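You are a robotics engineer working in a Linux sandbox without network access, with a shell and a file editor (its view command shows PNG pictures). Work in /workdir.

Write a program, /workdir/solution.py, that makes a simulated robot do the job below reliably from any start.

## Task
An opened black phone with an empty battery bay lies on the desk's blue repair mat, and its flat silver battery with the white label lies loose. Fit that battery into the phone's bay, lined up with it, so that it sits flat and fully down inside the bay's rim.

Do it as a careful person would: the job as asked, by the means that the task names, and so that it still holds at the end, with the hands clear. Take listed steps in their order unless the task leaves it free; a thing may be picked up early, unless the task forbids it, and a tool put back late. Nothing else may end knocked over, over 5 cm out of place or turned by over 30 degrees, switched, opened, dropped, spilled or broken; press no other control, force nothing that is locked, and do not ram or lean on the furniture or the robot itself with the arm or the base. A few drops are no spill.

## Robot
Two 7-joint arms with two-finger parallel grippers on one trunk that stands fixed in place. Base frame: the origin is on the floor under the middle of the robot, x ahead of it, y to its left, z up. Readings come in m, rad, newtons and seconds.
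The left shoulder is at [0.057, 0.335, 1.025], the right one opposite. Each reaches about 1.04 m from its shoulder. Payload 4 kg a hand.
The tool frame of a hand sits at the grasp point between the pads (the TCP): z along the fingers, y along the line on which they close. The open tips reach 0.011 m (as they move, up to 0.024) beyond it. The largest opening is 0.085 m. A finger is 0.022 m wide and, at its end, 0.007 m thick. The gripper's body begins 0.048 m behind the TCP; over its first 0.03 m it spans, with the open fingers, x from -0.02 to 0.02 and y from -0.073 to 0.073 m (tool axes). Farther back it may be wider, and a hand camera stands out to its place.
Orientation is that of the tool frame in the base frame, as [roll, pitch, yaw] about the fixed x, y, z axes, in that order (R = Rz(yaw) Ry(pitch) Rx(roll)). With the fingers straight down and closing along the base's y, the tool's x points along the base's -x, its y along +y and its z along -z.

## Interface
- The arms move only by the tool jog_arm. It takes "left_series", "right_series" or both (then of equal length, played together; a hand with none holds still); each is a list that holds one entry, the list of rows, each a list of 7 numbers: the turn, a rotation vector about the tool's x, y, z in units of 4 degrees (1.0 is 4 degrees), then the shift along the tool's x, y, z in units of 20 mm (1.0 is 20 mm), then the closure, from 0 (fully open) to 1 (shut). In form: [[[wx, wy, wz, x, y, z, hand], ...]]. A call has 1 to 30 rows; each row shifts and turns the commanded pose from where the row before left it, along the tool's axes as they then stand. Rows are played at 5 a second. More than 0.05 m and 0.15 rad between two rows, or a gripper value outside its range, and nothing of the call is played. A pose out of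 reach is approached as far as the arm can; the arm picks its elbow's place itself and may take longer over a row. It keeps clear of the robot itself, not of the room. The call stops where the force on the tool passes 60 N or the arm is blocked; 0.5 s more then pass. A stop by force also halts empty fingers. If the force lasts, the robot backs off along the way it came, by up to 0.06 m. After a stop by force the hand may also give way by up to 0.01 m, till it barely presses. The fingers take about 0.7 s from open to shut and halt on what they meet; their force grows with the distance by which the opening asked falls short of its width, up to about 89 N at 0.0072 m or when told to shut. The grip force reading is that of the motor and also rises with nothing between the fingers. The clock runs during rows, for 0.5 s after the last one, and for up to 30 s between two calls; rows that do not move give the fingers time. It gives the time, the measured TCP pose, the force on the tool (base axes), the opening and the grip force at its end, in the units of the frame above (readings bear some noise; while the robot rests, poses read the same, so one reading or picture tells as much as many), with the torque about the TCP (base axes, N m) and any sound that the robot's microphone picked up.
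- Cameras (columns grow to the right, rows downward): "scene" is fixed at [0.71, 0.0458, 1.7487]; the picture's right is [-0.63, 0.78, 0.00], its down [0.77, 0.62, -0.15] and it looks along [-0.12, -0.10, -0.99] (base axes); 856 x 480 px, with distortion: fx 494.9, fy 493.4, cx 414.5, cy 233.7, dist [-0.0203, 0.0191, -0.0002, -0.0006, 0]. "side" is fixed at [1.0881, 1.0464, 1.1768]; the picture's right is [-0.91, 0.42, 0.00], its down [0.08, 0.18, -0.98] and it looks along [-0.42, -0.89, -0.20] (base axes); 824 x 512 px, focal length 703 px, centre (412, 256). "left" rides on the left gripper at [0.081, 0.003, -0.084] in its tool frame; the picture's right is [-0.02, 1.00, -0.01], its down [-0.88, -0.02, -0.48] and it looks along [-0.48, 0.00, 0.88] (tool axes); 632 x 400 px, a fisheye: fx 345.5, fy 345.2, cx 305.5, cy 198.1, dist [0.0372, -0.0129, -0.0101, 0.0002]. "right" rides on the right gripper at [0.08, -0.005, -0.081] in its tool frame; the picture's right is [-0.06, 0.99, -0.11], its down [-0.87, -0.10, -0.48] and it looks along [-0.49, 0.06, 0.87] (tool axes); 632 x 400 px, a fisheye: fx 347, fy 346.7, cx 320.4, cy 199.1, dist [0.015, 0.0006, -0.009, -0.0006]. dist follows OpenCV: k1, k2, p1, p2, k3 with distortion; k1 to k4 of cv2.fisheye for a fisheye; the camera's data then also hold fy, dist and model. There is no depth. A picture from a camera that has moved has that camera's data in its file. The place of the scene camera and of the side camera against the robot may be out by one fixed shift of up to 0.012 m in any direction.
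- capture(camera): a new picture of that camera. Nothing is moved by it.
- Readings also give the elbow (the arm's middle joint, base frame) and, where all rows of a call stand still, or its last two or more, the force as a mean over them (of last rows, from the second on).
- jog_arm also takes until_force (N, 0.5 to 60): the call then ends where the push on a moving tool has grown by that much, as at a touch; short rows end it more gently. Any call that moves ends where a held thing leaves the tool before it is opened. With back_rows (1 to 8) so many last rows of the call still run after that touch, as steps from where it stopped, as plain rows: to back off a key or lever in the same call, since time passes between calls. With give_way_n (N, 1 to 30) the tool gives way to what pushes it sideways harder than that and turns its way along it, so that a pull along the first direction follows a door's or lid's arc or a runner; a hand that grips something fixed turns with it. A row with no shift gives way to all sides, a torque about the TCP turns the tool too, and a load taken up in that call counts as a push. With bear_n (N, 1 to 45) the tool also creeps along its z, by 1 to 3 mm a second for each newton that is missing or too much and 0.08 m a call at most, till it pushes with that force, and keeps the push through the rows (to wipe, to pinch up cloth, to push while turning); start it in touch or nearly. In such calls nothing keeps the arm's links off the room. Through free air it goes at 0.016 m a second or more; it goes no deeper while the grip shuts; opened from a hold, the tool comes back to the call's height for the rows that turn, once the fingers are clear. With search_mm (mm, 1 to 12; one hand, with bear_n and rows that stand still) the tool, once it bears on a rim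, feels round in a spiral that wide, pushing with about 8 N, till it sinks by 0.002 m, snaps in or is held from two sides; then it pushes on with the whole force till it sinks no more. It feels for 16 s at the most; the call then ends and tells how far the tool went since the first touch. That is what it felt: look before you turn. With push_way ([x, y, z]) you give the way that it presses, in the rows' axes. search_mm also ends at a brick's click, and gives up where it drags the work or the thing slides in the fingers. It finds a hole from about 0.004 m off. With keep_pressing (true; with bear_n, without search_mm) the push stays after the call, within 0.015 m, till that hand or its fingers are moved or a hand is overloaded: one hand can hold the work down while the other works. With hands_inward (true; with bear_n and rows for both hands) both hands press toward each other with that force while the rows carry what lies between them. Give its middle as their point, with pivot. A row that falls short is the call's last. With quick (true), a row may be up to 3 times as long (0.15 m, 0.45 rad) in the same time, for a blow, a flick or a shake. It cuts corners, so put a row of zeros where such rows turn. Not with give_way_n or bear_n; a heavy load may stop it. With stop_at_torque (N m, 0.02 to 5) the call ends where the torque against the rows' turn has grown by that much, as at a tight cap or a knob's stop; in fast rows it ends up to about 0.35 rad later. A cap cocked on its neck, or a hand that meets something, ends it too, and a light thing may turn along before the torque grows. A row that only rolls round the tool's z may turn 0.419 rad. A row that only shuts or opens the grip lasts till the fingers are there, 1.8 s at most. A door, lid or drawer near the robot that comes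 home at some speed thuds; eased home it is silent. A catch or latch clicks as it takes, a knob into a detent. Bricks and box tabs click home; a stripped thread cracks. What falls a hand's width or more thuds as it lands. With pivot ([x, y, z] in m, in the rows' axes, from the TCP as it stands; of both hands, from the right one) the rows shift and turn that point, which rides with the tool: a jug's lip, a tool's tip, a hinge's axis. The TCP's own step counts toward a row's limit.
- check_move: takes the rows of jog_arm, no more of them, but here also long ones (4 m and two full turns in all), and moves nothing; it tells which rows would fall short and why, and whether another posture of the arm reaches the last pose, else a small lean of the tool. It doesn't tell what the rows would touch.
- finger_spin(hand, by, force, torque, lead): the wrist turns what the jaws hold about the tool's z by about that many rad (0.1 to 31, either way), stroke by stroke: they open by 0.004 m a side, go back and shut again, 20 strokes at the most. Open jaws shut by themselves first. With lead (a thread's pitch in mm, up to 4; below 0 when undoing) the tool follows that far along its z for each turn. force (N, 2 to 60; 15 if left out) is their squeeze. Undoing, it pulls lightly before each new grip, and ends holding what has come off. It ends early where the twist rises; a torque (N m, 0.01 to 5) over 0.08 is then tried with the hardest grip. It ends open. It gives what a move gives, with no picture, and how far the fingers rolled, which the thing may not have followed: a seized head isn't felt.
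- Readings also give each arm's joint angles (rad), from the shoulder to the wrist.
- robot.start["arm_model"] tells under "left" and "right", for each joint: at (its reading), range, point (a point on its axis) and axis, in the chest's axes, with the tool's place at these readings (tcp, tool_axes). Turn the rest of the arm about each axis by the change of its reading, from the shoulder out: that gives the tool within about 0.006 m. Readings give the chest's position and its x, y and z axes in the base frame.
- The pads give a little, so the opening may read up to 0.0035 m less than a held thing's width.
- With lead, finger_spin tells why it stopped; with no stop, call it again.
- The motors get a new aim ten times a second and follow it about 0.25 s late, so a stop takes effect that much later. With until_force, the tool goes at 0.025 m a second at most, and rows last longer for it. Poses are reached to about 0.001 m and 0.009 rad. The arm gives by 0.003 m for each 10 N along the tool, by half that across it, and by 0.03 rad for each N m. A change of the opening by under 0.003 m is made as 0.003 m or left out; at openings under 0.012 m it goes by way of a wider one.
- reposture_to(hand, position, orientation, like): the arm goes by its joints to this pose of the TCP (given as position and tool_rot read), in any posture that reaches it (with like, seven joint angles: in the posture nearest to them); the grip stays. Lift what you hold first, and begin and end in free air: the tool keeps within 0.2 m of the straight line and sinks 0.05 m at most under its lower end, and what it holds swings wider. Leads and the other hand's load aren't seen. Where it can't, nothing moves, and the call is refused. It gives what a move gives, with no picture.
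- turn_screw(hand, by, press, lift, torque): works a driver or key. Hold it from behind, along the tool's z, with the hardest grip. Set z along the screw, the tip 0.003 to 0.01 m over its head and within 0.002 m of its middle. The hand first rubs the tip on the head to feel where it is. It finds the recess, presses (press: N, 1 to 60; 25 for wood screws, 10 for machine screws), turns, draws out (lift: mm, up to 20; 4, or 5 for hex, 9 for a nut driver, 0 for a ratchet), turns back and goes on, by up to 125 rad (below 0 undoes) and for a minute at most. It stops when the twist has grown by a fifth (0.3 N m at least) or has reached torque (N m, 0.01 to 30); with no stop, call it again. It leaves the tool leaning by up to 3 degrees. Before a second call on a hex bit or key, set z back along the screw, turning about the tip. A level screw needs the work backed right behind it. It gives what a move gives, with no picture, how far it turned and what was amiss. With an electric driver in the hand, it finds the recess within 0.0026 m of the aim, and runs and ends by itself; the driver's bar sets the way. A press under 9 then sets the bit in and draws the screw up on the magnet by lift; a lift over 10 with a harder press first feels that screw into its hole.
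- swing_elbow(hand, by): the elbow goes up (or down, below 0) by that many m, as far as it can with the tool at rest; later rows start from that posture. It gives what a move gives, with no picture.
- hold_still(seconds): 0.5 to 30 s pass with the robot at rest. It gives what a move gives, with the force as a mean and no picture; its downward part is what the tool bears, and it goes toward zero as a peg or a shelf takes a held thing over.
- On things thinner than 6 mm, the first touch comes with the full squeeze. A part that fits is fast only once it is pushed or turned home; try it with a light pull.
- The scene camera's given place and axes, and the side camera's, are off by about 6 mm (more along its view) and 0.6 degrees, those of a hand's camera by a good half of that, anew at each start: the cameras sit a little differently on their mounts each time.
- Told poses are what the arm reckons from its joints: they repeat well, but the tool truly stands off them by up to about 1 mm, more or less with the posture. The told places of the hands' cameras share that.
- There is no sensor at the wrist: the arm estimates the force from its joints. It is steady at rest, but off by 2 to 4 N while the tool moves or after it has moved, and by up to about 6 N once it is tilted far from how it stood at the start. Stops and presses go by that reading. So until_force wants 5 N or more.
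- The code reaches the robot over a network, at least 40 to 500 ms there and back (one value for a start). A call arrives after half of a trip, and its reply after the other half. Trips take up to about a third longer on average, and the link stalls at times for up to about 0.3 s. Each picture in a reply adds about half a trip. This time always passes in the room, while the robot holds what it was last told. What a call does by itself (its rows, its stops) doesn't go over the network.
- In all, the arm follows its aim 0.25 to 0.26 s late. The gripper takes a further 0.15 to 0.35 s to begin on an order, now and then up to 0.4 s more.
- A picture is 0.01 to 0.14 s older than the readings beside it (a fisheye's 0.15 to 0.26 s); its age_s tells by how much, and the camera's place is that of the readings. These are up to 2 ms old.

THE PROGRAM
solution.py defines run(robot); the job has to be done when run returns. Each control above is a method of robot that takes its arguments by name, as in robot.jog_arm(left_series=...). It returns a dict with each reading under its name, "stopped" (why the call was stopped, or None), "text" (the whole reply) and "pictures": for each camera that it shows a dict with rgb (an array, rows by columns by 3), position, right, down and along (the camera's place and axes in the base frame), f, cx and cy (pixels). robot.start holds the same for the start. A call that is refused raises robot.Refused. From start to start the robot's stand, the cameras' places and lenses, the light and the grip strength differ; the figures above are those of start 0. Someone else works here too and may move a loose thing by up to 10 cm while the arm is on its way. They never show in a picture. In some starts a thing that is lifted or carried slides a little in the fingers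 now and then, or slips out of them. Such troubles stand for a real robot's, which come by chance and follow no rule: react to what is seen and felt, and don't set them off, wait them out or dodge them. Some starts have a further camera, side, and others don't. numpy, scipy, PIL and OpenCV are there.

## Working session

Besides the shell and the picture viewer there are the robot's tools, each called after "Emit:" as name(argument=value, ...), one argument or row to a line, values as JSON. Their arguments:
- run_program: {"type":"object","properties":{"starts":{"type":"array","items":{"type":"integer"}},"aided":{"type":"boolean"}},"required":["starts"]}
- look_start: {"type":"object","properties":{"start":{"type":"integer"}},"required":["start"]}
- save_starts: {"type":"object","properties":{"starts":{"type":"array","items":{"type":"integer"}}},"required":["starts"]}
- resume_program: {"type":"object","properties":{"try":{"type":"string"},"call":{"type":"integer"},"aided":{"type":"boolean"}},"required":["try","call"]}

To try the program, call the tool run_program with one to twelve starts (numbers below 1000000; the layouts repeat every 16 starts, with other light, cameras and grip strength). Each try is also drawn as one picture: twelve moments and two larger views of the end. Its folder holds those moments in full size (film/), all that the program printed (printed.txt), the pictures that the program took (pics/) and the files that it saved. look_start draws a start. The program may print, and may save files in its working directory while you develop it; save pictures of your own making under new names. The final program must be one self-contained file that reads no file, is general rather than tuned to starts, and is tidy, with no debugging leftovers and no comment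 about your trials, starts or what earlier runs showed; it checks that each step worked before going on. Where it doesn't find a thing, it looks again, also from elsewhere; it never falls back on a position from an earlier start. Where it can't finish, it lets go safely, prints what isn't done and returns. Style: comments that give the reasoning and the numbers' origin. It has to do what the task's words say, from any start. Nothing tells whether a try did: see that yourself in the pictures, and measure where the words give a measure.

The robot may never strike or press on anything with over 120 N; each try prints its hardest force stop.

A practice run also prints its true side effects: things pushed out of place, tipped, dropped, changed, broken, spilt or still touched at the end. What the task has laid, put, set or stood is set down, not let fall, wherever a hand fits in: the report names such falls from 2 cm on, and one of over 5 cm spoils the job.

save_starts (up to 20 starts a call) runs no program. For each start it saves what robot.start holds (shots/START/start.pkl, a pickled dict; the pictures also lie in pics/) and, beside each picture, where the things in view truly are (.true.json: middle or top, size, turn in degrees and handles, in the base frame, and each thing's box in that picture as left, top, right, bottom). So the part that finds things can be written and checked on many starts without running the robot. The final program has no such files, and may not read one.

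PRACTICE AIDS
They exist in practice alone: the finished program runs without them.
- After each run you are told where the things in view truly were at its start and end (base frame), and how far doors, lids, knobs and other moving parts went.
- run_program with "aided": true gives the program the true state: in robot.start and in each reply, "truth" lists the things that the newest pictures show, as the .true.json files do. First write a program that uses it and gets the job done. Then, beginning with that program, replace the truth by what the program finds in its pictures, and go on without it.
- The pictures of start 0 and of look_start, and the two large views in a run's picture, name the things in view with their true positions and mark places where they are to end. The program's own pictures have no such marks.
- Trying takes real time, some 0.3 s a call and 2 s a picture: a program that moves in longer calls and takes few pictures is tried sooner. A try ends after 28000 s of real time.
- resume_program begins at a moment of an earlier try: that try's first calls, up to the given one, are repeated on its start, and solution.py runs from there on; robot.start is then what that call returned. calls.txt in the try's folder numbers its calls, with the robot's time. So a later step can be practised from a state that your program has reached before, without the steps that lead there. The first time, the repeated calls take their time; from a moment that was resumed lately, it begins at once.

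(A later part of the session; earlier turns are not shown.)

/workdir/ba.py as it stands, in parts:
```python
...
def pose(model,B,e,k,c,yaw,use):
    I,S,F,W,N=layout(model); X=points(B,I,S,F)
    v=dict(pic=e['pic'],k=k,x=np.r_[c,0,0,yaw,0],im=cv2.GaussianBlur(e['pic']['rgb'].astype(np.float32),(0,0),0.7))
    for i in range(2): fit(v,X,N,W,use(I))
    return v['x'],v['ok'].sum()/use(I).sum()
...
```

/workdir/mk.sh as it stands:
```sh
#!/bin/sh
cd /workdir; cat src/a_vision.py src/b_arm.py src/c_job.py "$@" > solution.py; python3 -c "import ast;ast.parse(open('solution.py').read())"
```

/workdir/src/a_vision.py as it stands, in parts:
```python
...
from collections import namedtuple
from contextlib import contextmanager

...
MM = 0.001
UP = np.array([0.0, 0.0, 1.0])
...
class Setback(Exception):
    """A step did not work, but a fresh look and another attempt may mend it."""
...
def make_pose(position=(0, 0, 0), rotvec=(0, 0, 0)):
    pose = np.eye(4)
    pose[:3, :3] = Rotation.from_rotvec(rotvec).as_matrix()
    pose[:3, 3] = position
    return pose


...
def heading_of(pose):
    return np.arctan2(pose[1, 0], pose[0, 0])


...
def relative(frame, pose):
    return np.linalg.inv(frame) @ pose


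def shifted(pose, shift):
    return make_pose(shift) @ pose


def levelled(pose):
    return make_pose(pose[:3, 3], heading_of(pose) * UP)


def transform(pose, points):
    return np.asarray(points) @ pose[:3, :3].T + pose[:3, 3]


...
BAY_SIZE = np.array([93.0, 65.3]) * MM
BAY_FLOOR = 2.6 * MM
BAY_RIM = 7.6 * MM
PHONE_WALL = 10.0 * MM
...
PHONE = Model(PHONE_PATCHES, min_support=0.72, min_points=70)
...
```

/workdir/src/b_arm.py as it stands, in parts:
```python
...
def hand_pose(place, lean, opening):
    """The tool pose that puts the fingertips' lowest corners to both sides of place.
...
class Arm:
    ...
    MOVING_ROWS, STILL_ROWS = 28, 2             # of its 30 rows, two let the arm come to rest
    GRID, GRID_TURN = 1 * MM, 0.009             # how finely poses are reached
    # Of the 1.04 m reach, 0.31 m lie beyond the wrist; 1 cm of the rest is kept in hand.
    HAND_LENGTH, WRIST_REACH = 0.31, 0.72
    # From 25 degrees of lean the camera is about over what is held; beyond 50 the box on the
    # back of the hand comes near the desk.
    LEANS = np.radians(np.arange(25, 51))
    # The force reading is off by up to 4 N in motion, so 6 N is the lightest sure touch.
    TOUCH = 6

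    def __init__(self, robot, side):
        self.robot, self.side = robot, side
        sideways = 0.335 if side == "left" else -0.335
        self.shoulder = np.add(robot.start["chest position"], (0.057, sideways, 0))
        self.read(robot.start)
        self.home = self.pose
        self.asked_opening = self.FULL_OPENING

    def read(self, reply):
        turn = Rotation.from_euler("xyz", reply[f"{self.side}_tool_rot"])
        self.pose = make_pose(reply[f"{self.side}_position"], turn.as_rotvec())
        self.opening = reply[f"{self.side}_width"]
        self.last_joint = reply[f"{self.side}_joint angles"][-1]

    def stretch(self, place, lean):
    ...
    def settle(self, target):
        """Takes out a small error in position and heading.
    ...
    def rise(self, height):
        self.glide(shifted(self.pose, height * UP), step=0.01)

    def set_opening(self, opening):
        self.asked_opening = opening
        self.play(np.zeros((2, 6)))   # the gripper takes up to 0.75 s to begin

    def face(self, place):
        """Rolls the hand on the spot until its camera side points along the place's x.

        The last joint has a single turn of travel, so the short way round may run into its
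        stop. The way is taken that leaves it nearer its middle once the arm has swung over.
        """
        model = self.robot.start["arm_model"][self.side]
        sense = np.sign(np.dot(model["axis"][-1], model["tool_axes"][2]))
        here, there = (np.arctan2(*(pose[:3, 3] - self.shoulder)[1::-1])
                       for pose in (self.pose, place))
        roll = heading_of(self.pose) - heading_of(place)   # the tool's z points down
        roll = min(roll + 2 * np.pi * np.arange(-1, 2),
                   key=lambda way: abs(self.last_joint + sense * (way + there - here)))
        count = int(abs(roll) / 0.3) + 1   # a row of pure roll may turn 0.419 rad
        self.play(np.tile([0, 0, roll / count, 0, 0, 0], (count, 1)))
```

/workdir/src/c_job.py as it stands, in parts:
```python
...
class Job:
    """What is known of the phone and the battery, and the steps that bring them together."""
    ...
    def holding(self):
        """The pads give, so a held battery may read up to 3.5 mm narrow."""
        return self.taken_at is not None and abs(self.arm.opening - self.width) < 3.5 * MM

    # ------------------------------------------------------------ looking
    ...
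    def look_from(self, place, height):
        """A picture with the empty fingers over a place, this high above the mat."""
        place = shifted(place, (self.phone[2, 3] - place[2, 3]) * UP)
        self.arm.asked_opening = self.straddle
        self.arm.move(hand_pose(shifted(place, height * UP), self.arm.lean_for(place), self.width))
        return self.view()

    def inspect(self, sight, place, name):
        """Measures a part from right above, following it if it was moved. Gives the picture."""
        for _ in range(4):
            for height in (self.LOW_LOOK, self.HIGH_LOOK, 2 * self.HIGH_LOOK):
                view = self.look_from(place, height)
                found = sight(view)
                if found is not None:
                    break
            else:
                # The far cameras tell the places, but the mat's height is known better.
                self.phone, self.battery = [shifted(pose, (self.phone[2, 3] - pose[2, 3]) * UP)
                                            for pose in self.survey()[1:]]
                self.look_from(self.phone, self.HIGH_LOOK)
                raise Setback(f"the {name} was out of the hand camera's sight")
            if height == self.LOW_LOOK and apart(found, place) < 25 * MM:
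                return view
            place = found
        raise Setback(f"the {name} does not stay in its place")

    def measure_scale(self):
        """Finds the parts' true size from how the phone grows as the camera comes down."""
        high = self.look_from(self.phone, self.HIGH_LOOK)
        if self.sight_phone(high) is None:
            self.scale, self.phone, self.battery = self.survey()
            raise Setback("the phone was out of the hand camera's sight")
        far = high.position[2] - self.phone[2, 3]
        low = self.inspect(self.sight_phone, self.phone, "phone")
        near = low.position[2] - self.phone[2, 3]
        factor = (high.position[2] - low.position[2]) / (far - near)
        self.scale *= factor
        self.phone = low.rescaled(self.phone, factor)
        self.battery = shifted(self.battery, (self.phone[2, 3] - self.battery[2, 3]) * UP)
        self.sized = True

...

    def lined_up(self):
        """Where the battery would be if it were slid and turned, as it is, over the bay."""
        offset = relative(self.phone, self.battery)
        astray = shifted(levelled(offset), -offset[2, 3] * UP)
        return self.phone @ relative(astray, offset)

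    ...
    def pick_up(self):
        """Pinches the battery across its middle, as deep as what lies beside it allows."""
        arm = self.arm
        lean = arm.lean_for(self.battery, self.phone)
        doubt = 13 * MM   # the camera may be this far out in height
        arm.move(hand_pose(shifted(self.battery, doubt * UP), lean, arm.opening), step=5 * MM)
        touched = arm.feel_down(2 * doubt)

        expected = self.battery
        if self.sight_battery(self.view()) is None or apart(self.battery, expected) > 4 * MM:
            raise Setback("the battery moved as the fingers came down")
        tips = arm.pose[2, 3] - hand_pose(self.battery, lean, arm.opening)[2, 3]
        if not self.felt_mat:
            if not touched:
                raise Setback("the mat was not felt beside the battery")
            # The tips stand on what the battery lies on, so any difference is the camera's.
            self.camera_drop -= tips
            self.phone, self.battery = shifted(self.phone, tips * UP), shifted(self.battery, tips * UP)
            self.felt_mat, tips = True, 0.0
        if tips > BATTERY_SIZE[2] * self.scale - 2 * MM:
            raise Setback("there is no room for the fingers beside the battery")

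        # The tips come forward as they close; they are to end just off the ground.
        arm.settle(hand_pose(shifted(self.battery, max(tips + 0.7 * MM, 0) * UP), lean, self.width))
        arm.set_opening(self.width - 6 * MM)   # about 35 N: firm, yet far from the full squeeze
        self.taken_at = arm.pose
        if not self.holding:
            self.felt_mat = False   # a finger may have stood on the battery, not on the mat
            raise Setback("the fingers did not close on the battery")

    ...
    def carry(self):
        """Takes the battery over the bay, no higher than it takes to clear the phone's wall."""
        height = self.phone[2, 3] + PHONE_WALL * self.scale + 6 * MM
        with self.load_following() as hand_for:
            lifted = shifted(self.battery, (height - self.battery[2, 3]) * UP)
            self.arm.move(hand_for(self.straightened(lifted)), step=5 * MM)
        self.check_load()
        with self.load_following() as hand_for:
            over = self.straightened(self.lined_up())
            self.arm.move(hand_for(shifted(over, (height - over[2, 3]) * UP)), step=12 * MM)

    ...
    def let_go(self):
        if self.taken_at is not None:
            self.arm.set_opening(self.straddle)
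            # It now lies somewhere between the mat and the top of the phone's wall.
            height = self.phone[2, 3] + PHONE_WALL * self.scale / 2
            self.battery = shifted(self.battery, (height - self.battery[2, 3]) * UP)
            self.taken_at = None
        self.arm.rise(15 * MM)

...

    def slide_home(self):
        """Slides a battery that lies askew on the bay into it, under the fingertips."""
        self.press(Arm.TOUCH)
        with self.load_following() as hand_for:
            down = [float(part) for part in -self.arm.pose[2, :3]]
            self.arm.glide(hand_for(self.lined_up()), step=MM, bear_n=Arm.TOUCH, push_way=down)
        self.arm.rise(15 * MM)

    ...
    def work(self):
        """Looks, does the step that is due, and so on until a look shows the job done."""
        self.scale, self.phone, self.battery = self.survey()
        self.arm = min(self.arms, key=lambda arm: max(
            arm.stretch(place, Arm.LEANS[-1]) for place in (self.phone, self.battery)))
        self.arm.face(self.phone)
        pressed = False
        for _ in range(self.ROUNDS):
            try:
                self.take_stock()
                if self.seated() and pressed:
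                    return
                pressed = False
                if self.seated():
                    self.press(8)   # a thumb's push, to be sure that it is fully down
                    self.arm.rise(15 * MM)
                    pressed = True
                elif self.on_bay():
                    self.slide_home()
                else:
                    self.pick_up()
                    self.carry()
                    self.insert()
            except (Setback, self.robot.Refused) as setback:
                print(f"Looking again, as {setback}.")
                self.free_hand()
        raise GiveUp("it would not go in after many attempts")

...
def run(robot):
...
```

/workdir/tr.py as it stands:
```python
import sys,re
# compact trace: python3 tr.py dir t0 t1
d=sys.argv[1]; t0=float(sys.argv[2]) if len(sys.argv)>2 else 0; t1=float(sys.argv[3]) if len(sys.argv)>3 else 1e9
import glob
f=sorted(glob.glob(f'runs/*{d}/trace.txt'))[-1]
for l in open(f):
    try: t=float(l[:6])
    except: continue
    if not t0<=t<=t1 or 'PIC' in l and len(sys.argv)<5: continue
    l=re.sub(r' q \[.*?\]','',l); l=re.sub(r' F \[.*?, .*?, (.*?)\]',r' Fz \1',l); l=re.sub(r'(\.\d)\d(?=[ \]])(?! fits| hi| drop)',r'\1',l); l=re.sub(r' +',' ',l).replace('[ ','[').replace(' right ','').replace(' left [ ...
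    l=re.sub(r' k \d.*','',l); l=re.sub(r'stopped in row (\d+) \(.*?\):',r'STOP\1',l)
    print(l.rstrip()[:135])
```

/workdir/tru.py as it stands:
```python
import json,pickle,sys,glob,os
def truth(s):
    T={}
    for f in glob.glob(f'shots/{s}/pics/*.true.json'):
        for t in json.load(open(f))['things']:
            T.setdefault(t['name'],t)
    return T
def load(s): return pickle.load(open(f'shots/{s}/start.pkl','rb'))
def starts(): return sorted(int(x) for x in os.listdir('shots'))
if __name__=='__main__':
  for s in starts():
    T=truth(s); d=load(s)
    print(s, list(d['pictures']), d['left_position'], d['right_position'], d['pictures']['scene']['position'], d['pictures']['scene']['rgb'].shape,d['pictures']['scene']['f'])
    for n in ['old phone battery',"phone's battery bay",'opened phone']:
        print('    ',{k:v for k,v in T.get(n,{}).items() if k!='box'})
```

View /workdir/plan_free.png

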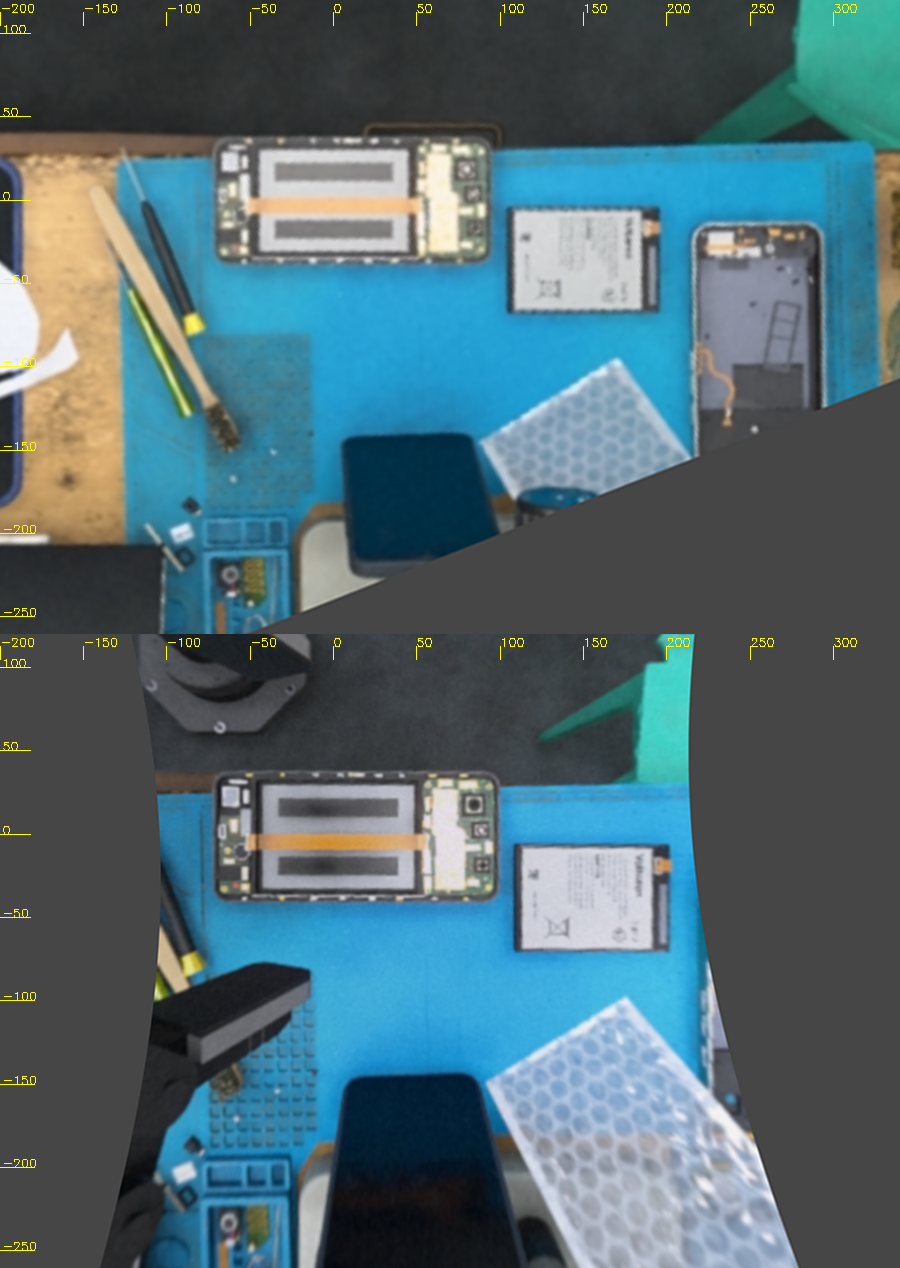

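```bash
cd /workdir && python3 - <<'E'
import re
p='src/b_arm.py'; s=open(p).read()
s=s.replace('''    TOUCH = 6
''','''    TOUCH = 6
    # Elbow up, and every joint that twists in the middle of its travel.
    EASY_POSTURE = [0.0, 0.5, 0.0, 1.4, 0.0, 1.4, 0.0]
''')
s=s.replace('''        self.last_joint = reply[f"{self.side}_joint angles"][-1]
''','''        self.grip_force = reply[f"{self.side}_grip_force"]
''')
s=s[:s.index('    def face(self')]+'''    def face(self, place):
        """Turns the hand on the spot until its camera side points along the place's x.

        This goes by the joints, since the arm may begin with one of them near its stop. If
        there is no room for it, the posture that the arm has must do.
        """
        with suppress(self.robot.Refused):
            self.read(self.robot.reposture_to(
                hand=self.side, position=self.pose[:3, 3].tolist(),
                orientation=[np.pi, 0.0, float(heading_of(place))], like=self.EASY_POSTURE))
'''
open(p,'w').write(s)

p='src/a_vision.py'; s=open(p).read()
s=s.replace('import contextmanager','import contextmanager, suppress')
s=s.replace('''BAY_FLOOR =''','''PHONE_SIZE = np.array([166.0, 77.0]) * MM
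BAY_FLOOR =''',1)
open(p,'w').write(s)

p='src/c_job.py'; s=open(p).read()
s=s.replace('''        """The pads give, so a held battery may read up to 3.5 mm narrow."""
        return self.taken_at is not None and abs(self.arm.opening - self.width) < 3.5 * MM
''','''        """The fingers squeeze something of the battery's width, give or take the pads' 3.5 mm."""
        return (self.taken_at is not None and self.arm.grip_force > 3
                and abs(self.arm.opening - self.width) < 3.5 * MM)

    @property
    def wall_top(self):
        return self.phone[2, 3] + PHONE_WALL * self.scale
''')
s=s.replace('''    def lined_up(self):
''','''    def over_phone(self, points):
        """Any of these points is straight above the phone."""
        spots = transform(np.linalg.inv(self.phone), points) / self.scale - PHONE.middle
        return np.any(np.all(np.abs(spots[..., :2]) < PHONE_SIZE / 2, axis=-1))

    def crowded(self, place):
        """A battery at this place is beside the phone, with no room for a finger between."""
        # The deeper a leaning finger dips below the wall's top, the more length it needs there.
        length = 2 * max(self.wall_top - place[2, 3], 0)
        breadth = self.straddle / 2 + 10 * MM   # 7 mm of finger and 3 mm of doubt
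        spots = [(x, y, 0) for x in (-length, length) for y in np.linspace(-breadth, breadth, 9)]
        return self.over_phone(transform(place, spots)) and not self.over_phone(place[:3, 3])

    def roomy_place(self):
        """The nearest place straight out from the phone's side where the fingers have room."""
        outward = 5 * MM * self.phone[:3, 1] * np.sign(relative(self.phone, self.battery)[1, 3])
        lying = at_height(self.battery, self.phone[2, 3])
        steps = max(step for step in range(30) if self.crowded(shifted(lying, step * outward)))
        return shifted(self.battery, (steps + 1.5) * outward)

    def lined_up(self):
''')
s=s.replace('''        arm.settle(hand_pose(shifted(self.battery, max(tips + 0.7 * MM, 0) * UP), lean, self.width))
        arm.set_opening(self.width - 6 * MM)   # about 35 N: firm, yet far from the full squeeze
''','''        ground = self.battery[2, 3] + tips
        if self.over_phone(self.battery[:3, 3]):
            ground = max(ground, self.wall_top)   # any lower, they would pinch the phone
        grip = at_height(self.battery, max(ground + 0.7 * MM, self.battery[2, 3]))
        arm.settle(hand_pose(grip, lean, self.width))
        arm.set_opening(self.width - 4 * MM)   # about half of the full squeeze, which takes 7.2 mm
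''')
s=s.replace('''    def slide_home(self):
        """Slides a battery that lies askew on the bay into it, under the fingertips."""
''','''    def slide(self, place):
        """Slides the battery to this place under the fingertips."""
''').replace("hand_for(self.lined_up()), step=MM, bear_n","hand_for(place), step=MM, bear_n")
s=s.replace('''                    self.slide_home()
''','''                    self.slide(self.lined_up())
                elif self.crowded(self.battery):
                    self.slide(self.roomy_place())
''')
# heights
s=s.replace('''        place = shifted(place, (self.phone[2, 3] - place[2, 3]) * UP)
''','''        place = at_height(place, self.phone[2, 3])
''')
s=s.replace('''[shifted(pose, (self.phone[2, 3] - pose[2, 3]) * UP)
''','''[at_height(pose, self.phone[2, 3])
''')
s=s.replace("shifted(self.battery, (self.phone[2, 3] - self.battery[2, 3]) * UP)","at_height(self.battery, self.phone[2, 3])")
s=s.replace("height = self.phone[2, 3] + PHONE_WALL * self.scale + 6 * MM","height = self.wall_top + 6 * MM")
s=s.replace("shifted(self.battery, (height - self.battery[2, 3]) * UP)","at_height(self.battery, height)")
s=s.replace("shifted(over, (height - over[2, 3]) * UP)","at_height(over, height)")
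s=s.replace('''            height = self.phone[2, 3] + PHONE_WALL * self.scale / 2
            self.battery = at_height(self.battery, height)
''','''            self.battery = at_height(self.battery, (self.phone[2, 3] + self.wall_top) / 2)
''')
s=s.replace('''            self.phone, self.battery = shifted(self.phone, tips * UP), shifted(self.battery, tips * UP)
''','''            self.phone = shifted(self.phone, tips * UP)
            self.battery = shifted(self.battery, tips * UP)
''')
open(p,'w').write(s)
p='src/a_vision.py'; s=open(p).read()
s=s.replace('''def levelled(pose):''','''def at_height(pose, height):
    return shifted(pose, (height - pose[2, 3]) * UP)


def levelled(pose):''')
open(p,'w').write(s)
p='src/z_debug.py'; s=open(p).read()
s=s.replace('slide_home','slide')
open(p,'w').write(s)
E
cat > src/y_drop.py <<'E'


# TEST: misplace the battery
_carry = Job.carry; _todo = {}
def _bad_carry(s):
    if 'l' not in _todo:
        key = tuple(np.round(s.robot.start['right_position'], 3))
        _todo['l'] = list(CASES.get(KEYS.get(key), []))
    if not _todo['l']: return _carry(s)
    x, y, a, h = _todo['l'].pop(0)
    print('DROP', x, y, a, h)
    lined = Job.lined_up
    Job.lined_up = lambda j: lined(j) @ make_pose((x * MM * s.scale, y * MM * s.scale, 0), np.radians(a) * UP)
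    try: _carry(s)
    finally: Job.lined_up = lined
    if h: s.arm.rise(-h * MM)
    s.arm.set_opening(s.straddle)
    raise Setback('test')
Job.carry = _bad_carry
Job.ROUNDS = 24
E
cat > mkdrop.py <<'E'
import sys,numpy as np,subprocess
from tru import *
C=eval(sys.argv[1])
K={tuple(float(v) for v in np.round(load(s)['right_position'],3)):s for s in C}
open('src/w_cases.py','w').write(f'\nCASES={C}\nKEYS={K}\n')
subprocess.run(['./mk.sh','src/w_cases.py','src/y_drop.py','src/z_debug.py'])
E
python3 mkdrop.py "{0:[(75,-76,0,0),(60,-14,2,0),(40,-55,5,0),(20,-5,3,0)], 7:[(100,-24,-3,0),(80,-19,0,0),(55,0,0,0),(5,-22,6,0)]}"
```

```text
(no output)
```

Emit:
run_program(
  starts=[307,0,7],
)

```text
start 307: the program ran to its end; ended at 73 s after 42 calls; force stops 0; side effects: none; picture: runs/016_start307/film.png
truly, at the start (base frame, m): old phone battery middle [0.874, 0.001, 0.84], turned -139.0 degrees; phone's battery bay top [0.729, -0.074, 0.84], turned -139.0 degrees; computer mouse middle [0.534, -0.324, 0.854], turned -135.0 degrees; mouse wheel middle [0.553, -0.343, 0.858], turned to 0.0 degrees (shut 0.0, open 360.0); curved paper cutting middle [0.565, -0.231, 0.837], its own corners [[0.551, -0.218, 0.837], [0.546, -0.22, 0.837], [0.574, -0.251, 0.837], [0.584, -0.239, 0.837]], 100% lying open; mouse pad middle [0.531, -0.356, 0.835], turned -139.0 degrees; plastic pry sheet middle [0.604, -0.278, 0.837], its own corners [[0.61, -0.244, 0.837], [0.57, -0.274, 0.837], [0.618, -0.324, 0.837], [0.649, -0.285, 0.837]], 100% lying open; pointed paper cutting middle [0.589, -0.345, 0.837], its own corners [[0.579, -0.332, 0.837], [0.569, -0.342, 0.837], [0.602, -0.354, 0.837], [0.603, -0.353, 0.837]], 100% lying open; long paper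 cutting middle [0.652, -0.289, 0.836], its own corners [[0.653, -0.247, 0.834], [0.629, -0.324, 0.837], [0.642, -0.323, 0.837], [0.67, -0.265, 0.834]], 100% lying open; yellow-capped screwdriver middle [0.661, -0.165, 0.842], turned 153.0 degrees; mouse cord middle [0.547, -0.506, 0.842]; green screwdriver middle [0.691, -0.212, 0.842], turned 156.0 degrees; bamboo toothbrush middle [0.695, -0.2, 0.845], turned -21.0 degrees; opened phone middle [0.738, -0.066, 0.843], turned -139.0 degrees
truly, at the end (base frame, m): old phone battery middle [0.729, -0.074, 0.843], turned -140.0 degrees; phone's battery bay top [0.729, -0.074, 0.84], turned -139.0 degrees; opened phone middle [0.738, -0.066, 0.843], turned -139.0 degrees; yellow-capped screwdriver middle [0.661, -0.165, 0.842], turned 153.0 degrees; cased phone middle [0.876, -0.173, 0.922], turned -137.0 degrees; bamboo toothbrush middle [0.695, -0.2, 0.845], turned -21.0 degrees; green screwdriver middle [0.691, -0.212, 0.842], turned 156.0 degrees; silicone repair mat middle [0.895, -0.102, 0.84], turned -138.0 degrees; column clamp knob middle [0.901, -0.24, 1.008], turned to 0.0 degrees (shut 0.0, open 90.0); bubble wrap sleeve middle [0.971, -0.099, 0.896], its own corners [[0.932, -0.032, 0.839], [0.9, -0.131, 0.839], [1.009, -0.165, 0.956], [1.04, -0.067, 0.956]], 76% lying open; front camera module middle [0.789, -0.281, 0.839], turned -89.0 degrees; microscope focus block middle [0.958, -0.189, 1.031], slid to -0.0005 (shut -0.091, open 0.108); focus knob middle [0.97, -0.178, 1.007], turned to -11.2 degrees (shut -108.0, open 360.0); curved paper cutting middle [0.565, -0.231, 0.837], its own corners [[0.551, -0.218, 0.837], [0.546, -0.22, 0.837], [0.574, -0.251, 0.837], [0.584, -0.239, 0.837]], 100%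 lying open; long paper cutting middle [0.652, -0.289, 0.836], its own corners [[0.653, -0.247, 0.834], [0.629, -0.324, 0.837], [0.642, -0.323, 0.837], [0.67, -0.265, 0.834]], 100% lying open; SIM card middle [0.794, -0.298, 0.838], turned -117.0 degrees
truly, parts that move: mouse wheel turns from 0 (shut) to 360 (open) degrees: 0 at the start, 0 to 0 on the way, 0 at the end; column clamp knob turns from 0 (shut) to 90 (open) degrees: 0 at the start, 0 to 0 on the way, 0 at the end; microscope focus block slides from -91 (shut) to 108 (open) mm: -0.2 at the start, -0.5 to -0.2 on the way, -0.5 at the end; focus knob turns from -108 (shut) to 360 (open) degrees: -4.6 at the start, -11.2 to -4.6 on the way, -11.2 at the end; left desk drawer slides from 0 (shut) to 333 (open) mm: 0 at the start, 0 to 0 on the way, 0 at the end
Looking again, as the arm stopped in row 8 (right hand): the held thing left the tool; the commanded pose is now the measured one.
Looking again, as the arm stopped in row 10 (right hand): the held thing left the tool; the commanded pose is now the measured one.
The battery sits flat and fully down in the phone's bay.
rel [ 0.55  0.11  2.84 -0.08 -0.02 -0.26] k 1.061 drop 3.0 ['pick_up', 'pick_up']

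start 0: the program ran to its end; ended at 482 s after 218 calls; force stops 0; side effects: none; picture: runs/016_start0/film.png
truly, at the start (base frame, m): old phone battery middle [0.864, 0.088, 0.82], turned -136.0 degrees; phone's battery bay top [0.729, 0.007, 0.819], turned -136.0 degrees; computer mouse middle [0.556, -0.246, 0.833], turned -131.0 degrees; curved paper cutting middle [0.58, -0.155, 0.817], its own corners [[0.566, -0.143, 0.817], [0.561, -0.145, 0.817], [0.59, -0.173, 0.817], [0.599, -0.161, 0.817]], 100% lying open; mouse pad middle [0.555, -0.277, 0.815], turned -136.0 degrees; plastic pry sheet middle [0.621, -0.197, 0.817], its own corners [[0.625, -0.164, 0.817], [0.588, -0.196, 0.817], [0.637, -0.241, 0.817], [0.665, -0.201, 0.817]], 100% lying open; pointed paper cutting middle [0.61, -0.263, 0.817], its own corners [[0.601, -0.251, 0.817], [0.591, -0.261, 0.817], [0.624, -0.271, 0.817], [0.624, -0.27, 0.817]], 100% lying open; long paper cutting middle [0.668, -0.205, 0.816], its own corners [[0.666, -0.165, 0.814], [0.648, -0.241, 0.817], [0.66, -0.239, 0.817], [0.684, -0.181, 0.814]], 100% lying open; yellow-capped screwdriver middle [0.668, -0.085, 0.821], turned 157.0 degrees; bamboo toothbrush middle [0.704, -0.117, 0.824], turned -17.0 degrees; green screwdriver middle [0.7, -0.128, 0.821], turned 160.0 degrees; mouse cord middle [0.58, -0.421, 0.822]; opened phone middle [0.737, 0.015, 0.822], turned -136.0 degrees
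truly, at the end (base frame, m): old phone battery middle [0.809, -0.017, 0.82], turned -136.0 degrees; phone's battery bay top [0.729, 0.007, 0.819], turned -136.0 degrees; cased phone middle [0.88, -0.079, 0.896], turned -122.0 degrees; column clamp knob middle [0.905, -0.142, 0.978], turned to 0.0 degrees (shut 0.0, open 90.0); silicone repair mat middle [0.891, -0.01, 0.819], turned -134.0 degrees; microscope focus block middle [0.957, -0.089, 0.999], slid to -0.0047 (shut -0.088, open 0.104); focus knob middle [0.967, -0.078, 0.977], turned to -108.0 degrees (shut -108.0, open 360.0); bubble wrap sleeve middle [0.964, -0.002, 0.874], its own corners [[0.921, 0.06, 0.819], [0.897, -0.037, 0.819], [1.005, -0.063, 0.931], [1.028, 0.034, 0.932]], 76% lying open; opened phone middle [0.737, 0.015, 0.822], turned -136.0 degrees; flux bottle middle [0.97, -0.078, 0.849], turned -136.0 degrees; bamboo toothbrush middle [0.705, -0.117, 0.824], turned -17.0 degrees; green screwdriver middle [0.7, -0.128, 0.821], turned 160.0 degrees; yellow-capped screwdriver middle [0.669, -0.085, 0.821], turned 157.0 degrees; stereo microscope middle [0.997, -0.138, 0.985], turned -136.0 degrees; vibration motor board middle [0.847, -0.203, 0.823], turned -44.0 degrees; antenna board middle [0.859, -0.195, 0.819], turned -43.0 degrees
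truly, parts that move: column clamp knob turns from 0 (shut) to 90 (open) degrees: 0 at the start, 0 to 0 on the way, 0 at the end; microscope focus block slides from -88 (shut) to 104 (open) mm: -0.1 at the start, -4.7 to -0.1 on the way, -4.7 at the end; focus knob turns from -108 (shut) to 360 (open) degrees: -3.1 at the start, -108 to -3.1 on the way, -108 at the end; left desk drawer slides from 0 (shut) to 322 (open) mm: 0 at the start, 0 to 0 on the way, 0 at the end; right screw box lid turns from 0 (shut) to 110 (open) degrees: -0 at the start, -0 to -0 on the way, -0 at the end
DROP 75 -76 0 0
Looking again, as the arm stopped in row 5 (right hand): the held thing left the tool; the commanded pose is now the measured one.
DROP 60 -14 2 0
Looking again, as test.
DROP 40 -55 5 0
Looking again, as test.
Not done: the battery is not fitted into the phone's bay, as it would not go in after many attempts.
rel [ 41.27 -93.23  -1.05   0.18  -0.19  -0.17] k 1.030 drop 0.5 ['pick_up', 'pick_up', 'pick_up', 'slide', 'slide', 'slide', 'slide', 'slide', 'slide', 'slide', 'slide', 'slide', 'slide', 'slide', 'slide', 'slide', 'slide', 'slide', 'slide', 'slide', 'slide', 'slide', 'slide', 'slide']

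start 7: the program ran to its end; ended at 379 s after 223 calls; force stops 0; side effects: none; picture: runs/016_start7/film.png
truly, at the start (base frame, m): old phone battery middle [0.604, 0.615, 0.831], turned -97.0 degrees; phone's battery bay top [0.549, 0.466, 0.831], turned -97.0 degrees; computer mouse middle [0.574, 0.159, 0.845], turned -93.0 degrees; mouse pad middle [0.593, 0.134, 0.827], turned -97.0 degrees; mouse wheel middle [0.6, 0.157, 0.848], turned to 0.0 degrees (shut 0.0, open 360.0); opened phone middle [0.551, 0.477, 0.834], turned -97.0 degrees; curved paper cutting middle [0.535, 0.245, 0.828], its own corners [[0.516, 0.246, 0.828], [0.514, 0.241, 0.828], [0.554, 0.237, 0.828], [0.554, 0.252, 0.828]], 100% lying open; pointed paper cutting middle [0.626, 0.181, 0.828], its own corners [[0.611, 0.183, 0.828], [0.611, 0.168, 0.828], [0.642, 0.184, 0.828], [0.642, 0.185, 0.828]], 100% lying open; plastic pry sheet middle [0.594, 0.238, 0.828], its own corners [[0.576, 0.266, 0.828], [0.567, 0.218, 0.828], [0.634, 0.213, 0.828], [0.631, 0.262, 0.828]], 100% lying open; yellow-capped screwdriver middle [0.56, 0.356, 0.833], turned -165.0 degrees; glass dish middle [0.648, -0.166, 0.839], turned -97.0 degrees; mouse cord middle [0.703, 0.036, 0.833]; cased phone middle [0.719, 0.491, 0.911], turned -95.0 degrees; bamboo toothbrush middle [0.608, 0.353, 0.835], turned 22.0 degrees; microscope focus block middle [0.789, 0.534, 1.017], slid to -0.0001 (shut -0.089, open 0.105); column clamp knob middle [0.782, 0.46, 0.995], turned to 0.0 degrees (shut 0.0, open 90.0)
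truly, at the end (base frame, m): old phone battery middle [0.569, 0.523, 0.841], turned -99.0 degrees; phone's battery bay top [0.555, 0.464, 0.831], turned -100.0 degrees; opened phone middle [0.557, 0.476, 0.834], turned -100.0 degrees; cased phone middle [0.719, 0.491, 0.911], turned -95.0 degrees; silicone repair mat middle [0.687, 0.555, 0.831], turned -95.0 degrees; bubble wrap sleeve middle [0.74, 0.607, 0.886], its own corners [[0.667, 0.629, 0.83], [0.709, 0.538, 0.83], [0.81, 0.585, 0.943], [0.768, 0.676, 0.944]], 76% lying open; yellow-capped screwdriver middle [0.56, 0.356, 0.833], turned -165.0 degrees; phone screw middle [0.66, 0.686, 0.831], turned -29.0 degrees; bamboo toothbrush middle [0.608, 0.353, 0.835], turned 22.0 degrees; green screwdriver middle [0.612, 0.342, 0.833], turned -161.0 degrees; focus knob middle [0.791, 0.549, 0.992], turned to -60.6 degrees (shut -108.0, open 360.0); column clamp knob middle [0.782, 0.46, 0.993], turned to 0.0 degrees (shut 0.0, open 90.0); phone screw middle [0.644, 0.717, 0.831], turned -85.0 degrees; microscope focus block middle [0.789, 0.534, 1.015], slid to -0.0019 (shut -0.089, open 0.105); phone screw middle [0.652, 0.723, 0.831], turned -95.0 degrees; phone screw middle [0.624, 0.736, 0.831], turned -75.0 degrees
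truly, parts that move: mouse wheel turns from 0 (shut) to 360 (open) degrees: 0 at the start, 0 to 0 on the way, 0 at the end; microscope focus block slides from -89 (shut) to 105 (open) mm: -0.1 at the start, -1.9 to -0.1 on the way, -1.9 at the end; column clamp knob turns from 0 (shut) to 90 (open) degrees: 0 at the start, 0 to 0 on the way, 0 at the end; focus knob turns from -108 (shut) to 360 (open) degrees: -3.2 at the start, -60.6 to -3.2 on the way, -60.6 at the end; left desk drawer slides from 0 (shut) to 324 (open) mm: -0 at the start, -0 to -0 on the way, 0 at the end
DROP 100 -24 -3 0
Looking again, as test.
DROP 80 -19 0 0
Looking again, as test.
Looking again, as the fingers did not close on the battery.
DROP 55 0 0 0
Looking again, as the arm stopped in row 6 (left hand): the held thing left the tool; the commanded pose is now the measured one.
Looking again, as the battery moved as the fingers came down.
Looking again, as the battery moved as the fingers came down.
Looking again, as the battery moved as the fingers came down.
Looking again, as the battery moved as the fingers came down.
Looking again, as the battery moved as the fingers came down.
Looking again, as the battery moved as the fingers came down.
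Looking again, as the battery moved as the fingers came down.
Looking again, as the battery moved as the fingers came down.
Looking again, as the battery moved as the fingers came down.
Looking again, as the battery moved as the fingers came down.
Looking again, as the battery moved as the fingers came down.
Looking again, as the battery moved as the fingers came down.
Looking again, as the battery moved as the fingers came down.
Looking again, as the battery moved as the fingers came down.
Looking again, as the battery moved as the fingers came down.
Looking again, as the battery moved as the fingers came down.
Looking again, as the battery moved as the fingers came down.
Looking again, as the battery moved as the fingers came down.
Looking again, as the battery moved as the fingers came down.
Looking again, as the battery moved as the fingers came down.
Not done: the battery is not fitted into the phone's bay, as it would not go in after many attempts.
rel [60.44 -2.92  9.69 -0.57 -0.15  1.21] k 1.039 drop 9.9 ['pick_up', 'pick_up', 'pick_up', 'pick_up', 'pick_up', 'pick_up', 'pick_up', 'pick_up', 'pick_up', 'pick_up', 'pick_up', 'pick_up', 'pick_up', 'pick_up', 'pick_up', 'pick_up', 'pick_up', 'pick_up', 'pick_up', 'pick_up', 'pick_up', 'pick_up', 'pick_up', 'pick_up']
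```

```bash
cd /workdir && python3 tr.py start0 15 145 | cut -c1-120
```

```text
 15.8 #3[728.1 11.4 959.8 179.9 -25.2 43.7] w 82.3 g 0.1 Fz 3.1
 15.8 phone [732.4 10.0 812.2 0.0 -0.5 44.3 ] sup 0.97 fits 42 rel [149.8 -35.9 5.0 -0.0 0.5 -0.6] misfit 95.76 hi 5.3
 18.4 #5[733.5 11.2 863.1 179.9 -24.9 44.2] w 82.3 g 0.1 Fz 3.3
 18.4 phone [732.0 9.3 813.7 0.0 -0.5 44.2] sup 0.98 fits 2 rel [150.6 -35.7 3.7 -0.0 0.5 -0.6] misfit 96.25 hi 4.0
 21.5 #7[862.6 85.5 867.2 -179.7 -41.7 43.6 ] w 82.3 g 0.1 Fz 3.8
 21.5 battery [867.4 91.2 817.4 -0.3 -0.3 44.3] sup 1.00 fits 2 in hand [-27.5 -0.6 42.1 -179.9 -41.3 -0.7]
 21.5 > pick_up
 24.0 #9[867.5 91.6 845.7 179.9 -43.0 44.2] w 82.3 g 0.0 Fz 4.3
 27.7 #10[867.9 90.5 833.8 -179.9 -43.2 44.2] w 81.1 g 0.4 Fz 4.6 STOP15 the force on the tool changed by as much as was
 27.7 battery [867.4 91.0 817.5 -0.1 -0.3 44.2] sup 0.95 fits 2 in hand [-11.1 -0.6 11.9 179.7 -42.8 0.0]
 29.5 #12[864.5 88.7 837.8 -179.9 -43.2 44.2] w 81.1 g 0.1 Fz 4.1
 30.9 #13[864.4 88.6 839. -179.9 -43.2 44.2] w 81.1 g 0.0 Fz 4.9
 33.0 #14[864.7 88.1 839.4 179.9 -43.3 44.1] w 65.3 g 41.7 Fz 4.1
 33.0 > carry
 34.5 #15[864.3 88.6 854.6 179.9 -43.3 44.2] w 61.6 g 0.6 Fz 3.6 STOP5 the held thing left the tool; the commanded pose 
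 34.5 !! carry Setback('the arm STOP5 the held thing left the tool; the commanded pose is now the measured one')
 34.5 > free_hand
 34.5 > let_go
 36.2 #16[864.3 88.5 854.4 179.9 -43.3 44.2] w 81.6 g 0.1 Fz 3.6
 37.8 #17[864.5 88.2 869.4 179.9 -43.3 44.2] w 81.6 g 0.0 Fz 1.6
 37.8 > take_stock
 40.5 #18[734. 11.4 867. 179.9 -25.1 44.4 ] w 81.6 g 0.1 Fz 2.2
 40.5 phone [732.3 9.6 815.4 -0.1 -0.4 44.2] sup 0.98 fits 2 rel [153.6 -35.5 3.9 -0.0 0.1 0.1] misfit 99.52 hi 4.0
 43.5 #20[864.2 87.7 865.1 179.9 -42.8 44.5] w 81.6 g 0.2 Fz 3.3
 43.5 battery [868.0 91.2 817.4 -0.4 -0.5 43.8] sup 1.00 fits 2 in hand [-28.5 0.0 38.5 179.0 -42.2 0.8]
 43.5 > pick_up
 45.8 #22[867.8 91.7 846.9 179.9 -42.9 44. ] w 81.6 g 0.1 Fz 2.9
 49.8 #23[867.1 91.2 833.9 -179.9 -42.8 44. ] w 81.6 g 0.1 Fz 3.5 STOP16 the force on the tool changed by as much as was
 49.8 battery [867.6 90.7 816.8 -0.1 -0.4 43.8] sup 0.93 fits 2 in hand [-11.5 0.7 12.5 179.6 -42.3 0.2]
 51.7 #25[864.3 88.8 838.5 179.9 -42.9 44. ] w 81.6 g 0.1 Fz 4.7
 53.0 #26[864.2 87.4 838.3 179.9 -42.9 44. ] w 81.6 g 0.0 Fz 2.9
 55.1 #27[864. 87.4 838.4 -179.7 -42.9 43.4] w 65.3 g 41.8 Fz 3.3
 55.1 > carry
 56.8 #28[864.2 87.2 853.3 -179.9 -42.9 43.6 ] w 65.3 g 41.7 Fz 2.0
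 56.8 battery [868.2 90.5 831.5 -0.2 -0.3 43.5] sup 1.00 fits 2 in hand [-10.9 0.3 19.4 179.5 -42.5 0.1]
 59.9 #30[782.4 39.1 853.3 -179.9 -43.0 46.4] w 65.3 g 41.8 Fz 3.0
 61.8 #31[782.4 39.1 853.3 -179.9 -43.0 46.4] w 81.1 g 0.0 Fz 3.6
 61.8 !! carry Setback('test')
 61.8 > free_hand
 61.8 > let_go
 63.3 #32[782.4 39.1 853.3 -179.9 -43.0 46.4] w 81.1 g 0.1 Fz 3.7
 64.8 #33[782.3 39.2 868. -179.9 -43.0 46.4] w 81.1 g 0.1 Fz 4.2
 64.8 > take_stock
 66.8 #34[734.1 10.6 866.4 -179.9 -25.2 44.2] w 81.1 g 0.0 Fz 2.7
 66.8 battery [786.4 42.0 825.5 -0.9 -0.4 46.3] sup 1.00 fits 2 in hand [36.3 14.1 62.2 179.9 -24.7 -2.2]
 66.8 phone [732.3 9.6 815.5 -0.0 -0.5 44.2] sup 0.98 fits 2 rel [61.4 -14.5 9.3 -0.8 0.1 2.0] misfit 40.50 hi 9.7
 69.0 #36[788.1 43.5 866.4 -179.9 -24.8 45.9] w 81.1 g 0.1 Fz 1.3
 69.0 battery [786.2 42.6 825.4 -0.7 -0.6 46.3] sup 1.00 fits 2 in hand [-18.9 -0.6 36.4 179.3 -24.1 -0.4]
 69.0 > pick_up
 71.1 #38[789.4 47.3 854.7 -179.9 -24.8 46.5] w 81.1 g 0.1 Fz 3.9
 75.5 #39[788.9 47.4 839.1 -179.5 -25.0 46.4] w 81.6 g 0.9 Fz 4.7 STOP19 the force on the tool changed by as much as was
 75.5 battery [785.9 42.4 825.2 -0.7 -0.5 46.3] sup 1.00 fits 2 in hand [-10.9 1.3 10.1 178.6 -24.4 0.3]
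 77.6 #41[789.3 44.2 846.6 179.9 -24.9 46.1] w 81.1 g 0.1 Fz 1.7
 78.9 #42[786.7 44.3 848.5 179.9 -24.9 46.1] w 81.1 g 0.0 Fz 1.6
 80.8 #43[786.6 44.3 848.4 179.9 -24.9 46.1] w 65.5 g 42.4 Fz 1.6
 80.8 > carry
 82.4 #44[786.4 44.1 854.9 179.9 -24.9 46.1] w 65.5 g 42.9 Fz 0.4
 82.4 battery [785.4 42.6 831.2 -0.2 0.0 46.4] sup 1.00 fits 2 in hand [-11.5 0.2 20.7 -179.9 -25. -0.3]
 84.6 #46[802.5 -0.9 854.8 -179.9 -25.1 48.8] w 65.5 g 42.8 Fz 1.0
 86.6 #47[802.5 -0.8 855.1 -179.9 -25.1 48.8] w 81.1 g 0.0 Fz 1.6
 86.6 !! carry Setback('test')
 86.6 > free_hand
 86.6 > let_go
 88.1 #48[802.5 -0.8 855.2 -179.9 -25.1 48.8] w 81.1 g 0.0 Fz 1.4
 89.6 #49[802.6 -1.3 869.7 -179.9 -25.1 48.8] w 81.1 g 0.0 Fz 0.9
 89.6 > take_stock
 91.5 #50[733.8 11.4 866.6 179.6 -24.8 44.4 ] w 81.1 g 0.0 Fz 1.9
 91.5 battery None sup 0.91 fits 27 in hand None
 91.5 phone [732.4 9.5 815.6 -0.0 -0.4 44.1] sup 0.97 fits 2 rel [41.3 -56.6 4.6 0.0 0.3 5.0] misfit 51.19 hi 4.8
 94.3 #52[803.9 -0.1 867.3 -179.9 -24.9 49.2] w 81.1 g 0.1 Fz 2.5
 94.3 battery [801.8 -2.1 821.3 10.3 -0.6 48.7] sup 1.00 fits 2 in hand [-21.9 -0.2 40.4 -169.9 -24.3 0.6]
 94.3 > slide
 94.3 > press
 96.3 #54[801.1 -1.8 859.4 179.9 -24.9 48.8] w 32.4 g 0.0 Fz 3.6
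 99.2 #55[802.4 -1.9 857.3 -179.7 -25.5 48.5] w 31.9 g 0.2 Fz 4.6 STOP11 the force on the tool changed by as much as was
 105.9 #56[825.3 -27.7 847.2 -179.5 -25.2 48.5] w 32.4 g 1.8 Fz 6.3
 107.4 #57[826.1 -28.9 860.1 -179.6 -24.9 48.5] w 31.9 g 0.0 Fz 2.4
 107.4 > take_stock
 109.8 #58[734.1 11.1 866.5 179.6 -25.3 44.6] w 81.1 g 0.1 Fz 2.9
 109.8 battery [811.8 -12.9 815.9 -0.1 -0.5 44.2] sup 0.92 fits 26 in hand [13.1 71.4 62.5 179.9 -24.8 0.3 ]
 109.8 phone [732.5 9.6 815.5 0.0 -0.4 44.1] sup 0.98 fits 2 rel [41.1 -71.4 0.1 -0.2 -0.0 0.0] misfit 60.39 hi 0.3
 112.7 #60[812.8 -12.2 866. 179.7 -24.8 44.1] w 81.1 g 0.0 Fz 3.4
 112.7 battery [812.1 -12.7 815.6 -0.1 -0.5 44.2 ] sup 1.00 fits 2 in hand [-21.8 -0.2 45.3 -179.9 -24.3 -0.1]
 112.7 > slide
 112.7 > press
 115.2 #62[812.6 -12. 854. -179.7 -24.9 43.8] w 32.9 g 0.1 Fz 2.8
 117.9 #63[812.5 -12.2 847.8 -179.7 -24.9 43.8] w 32.9 g 0.1 Fz 3.7 STOP10 the force on the tool changed by as much as w
 123.6 #64[827.6 -27.5 847.4 -179.3 -25.2 43.8] w 33.1 g 1.1 Fz 6.4
 125.1 #65[828.7 -28.6 860.1 -179.3 -25.1 43.8] w 32.9 g 0.0 Fz 1.3
 125.1 > take_stock
 127.5 #66[734.1 11.1 867. 179.5 -24.8 44.2] w 80.8 g 0.0 Fz 1.8
 127.5 battery [811.7 -12.9 816.0 -0.2 -0.5 44.2 ] sup 0.92 fits 25 in hand [13.7 70.8 63.1 -179.7 -24.2 -0.1]
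 127.5 phone [732.3 9.6 815.5 0.0 -0.5 44.2] sup 0.98 fits 2 rel [41.1 -71.5 0.1 -0.2 0.0 -0. ] misfit 60.38 hi 0.3
 130.4 #68[813.4 -11.1 866.4 -179.9 -24.8 44.1] w 80.8 g 0.1 Fz 2.8
 130.4 battery [811.8 -12.8 815.3 -0.1 -0.4 44.1] sup 1.00 fits 2 in hand [-23.6 0.1 45.3 179.8 -24.3 0. ]
 130.4 > slide
 130.4 > press
 132.9 #70[811.5 -13.1 853.2 -179.9 -25.3 44.2] w 32.4 g 0.1 Fz 3.4
 136.3 #71[811.3 -13.4 847.5 -179.9 -25.3 44.2] w 32.4 g 0.2 Fz 3.1 STOP14 the force on the tool changed by as much as w
 142.0 #72[826.3 -27.4 847.7 -179.7 -25.6 44.1] w 32.4 g 1.5 Fz 6.3
 143.6 #73[827.3 -29.7 860. -179.6 -25.2 44.1] w 32.4 g 0.1 Fz 3.1
 143.6 > take_stock
```

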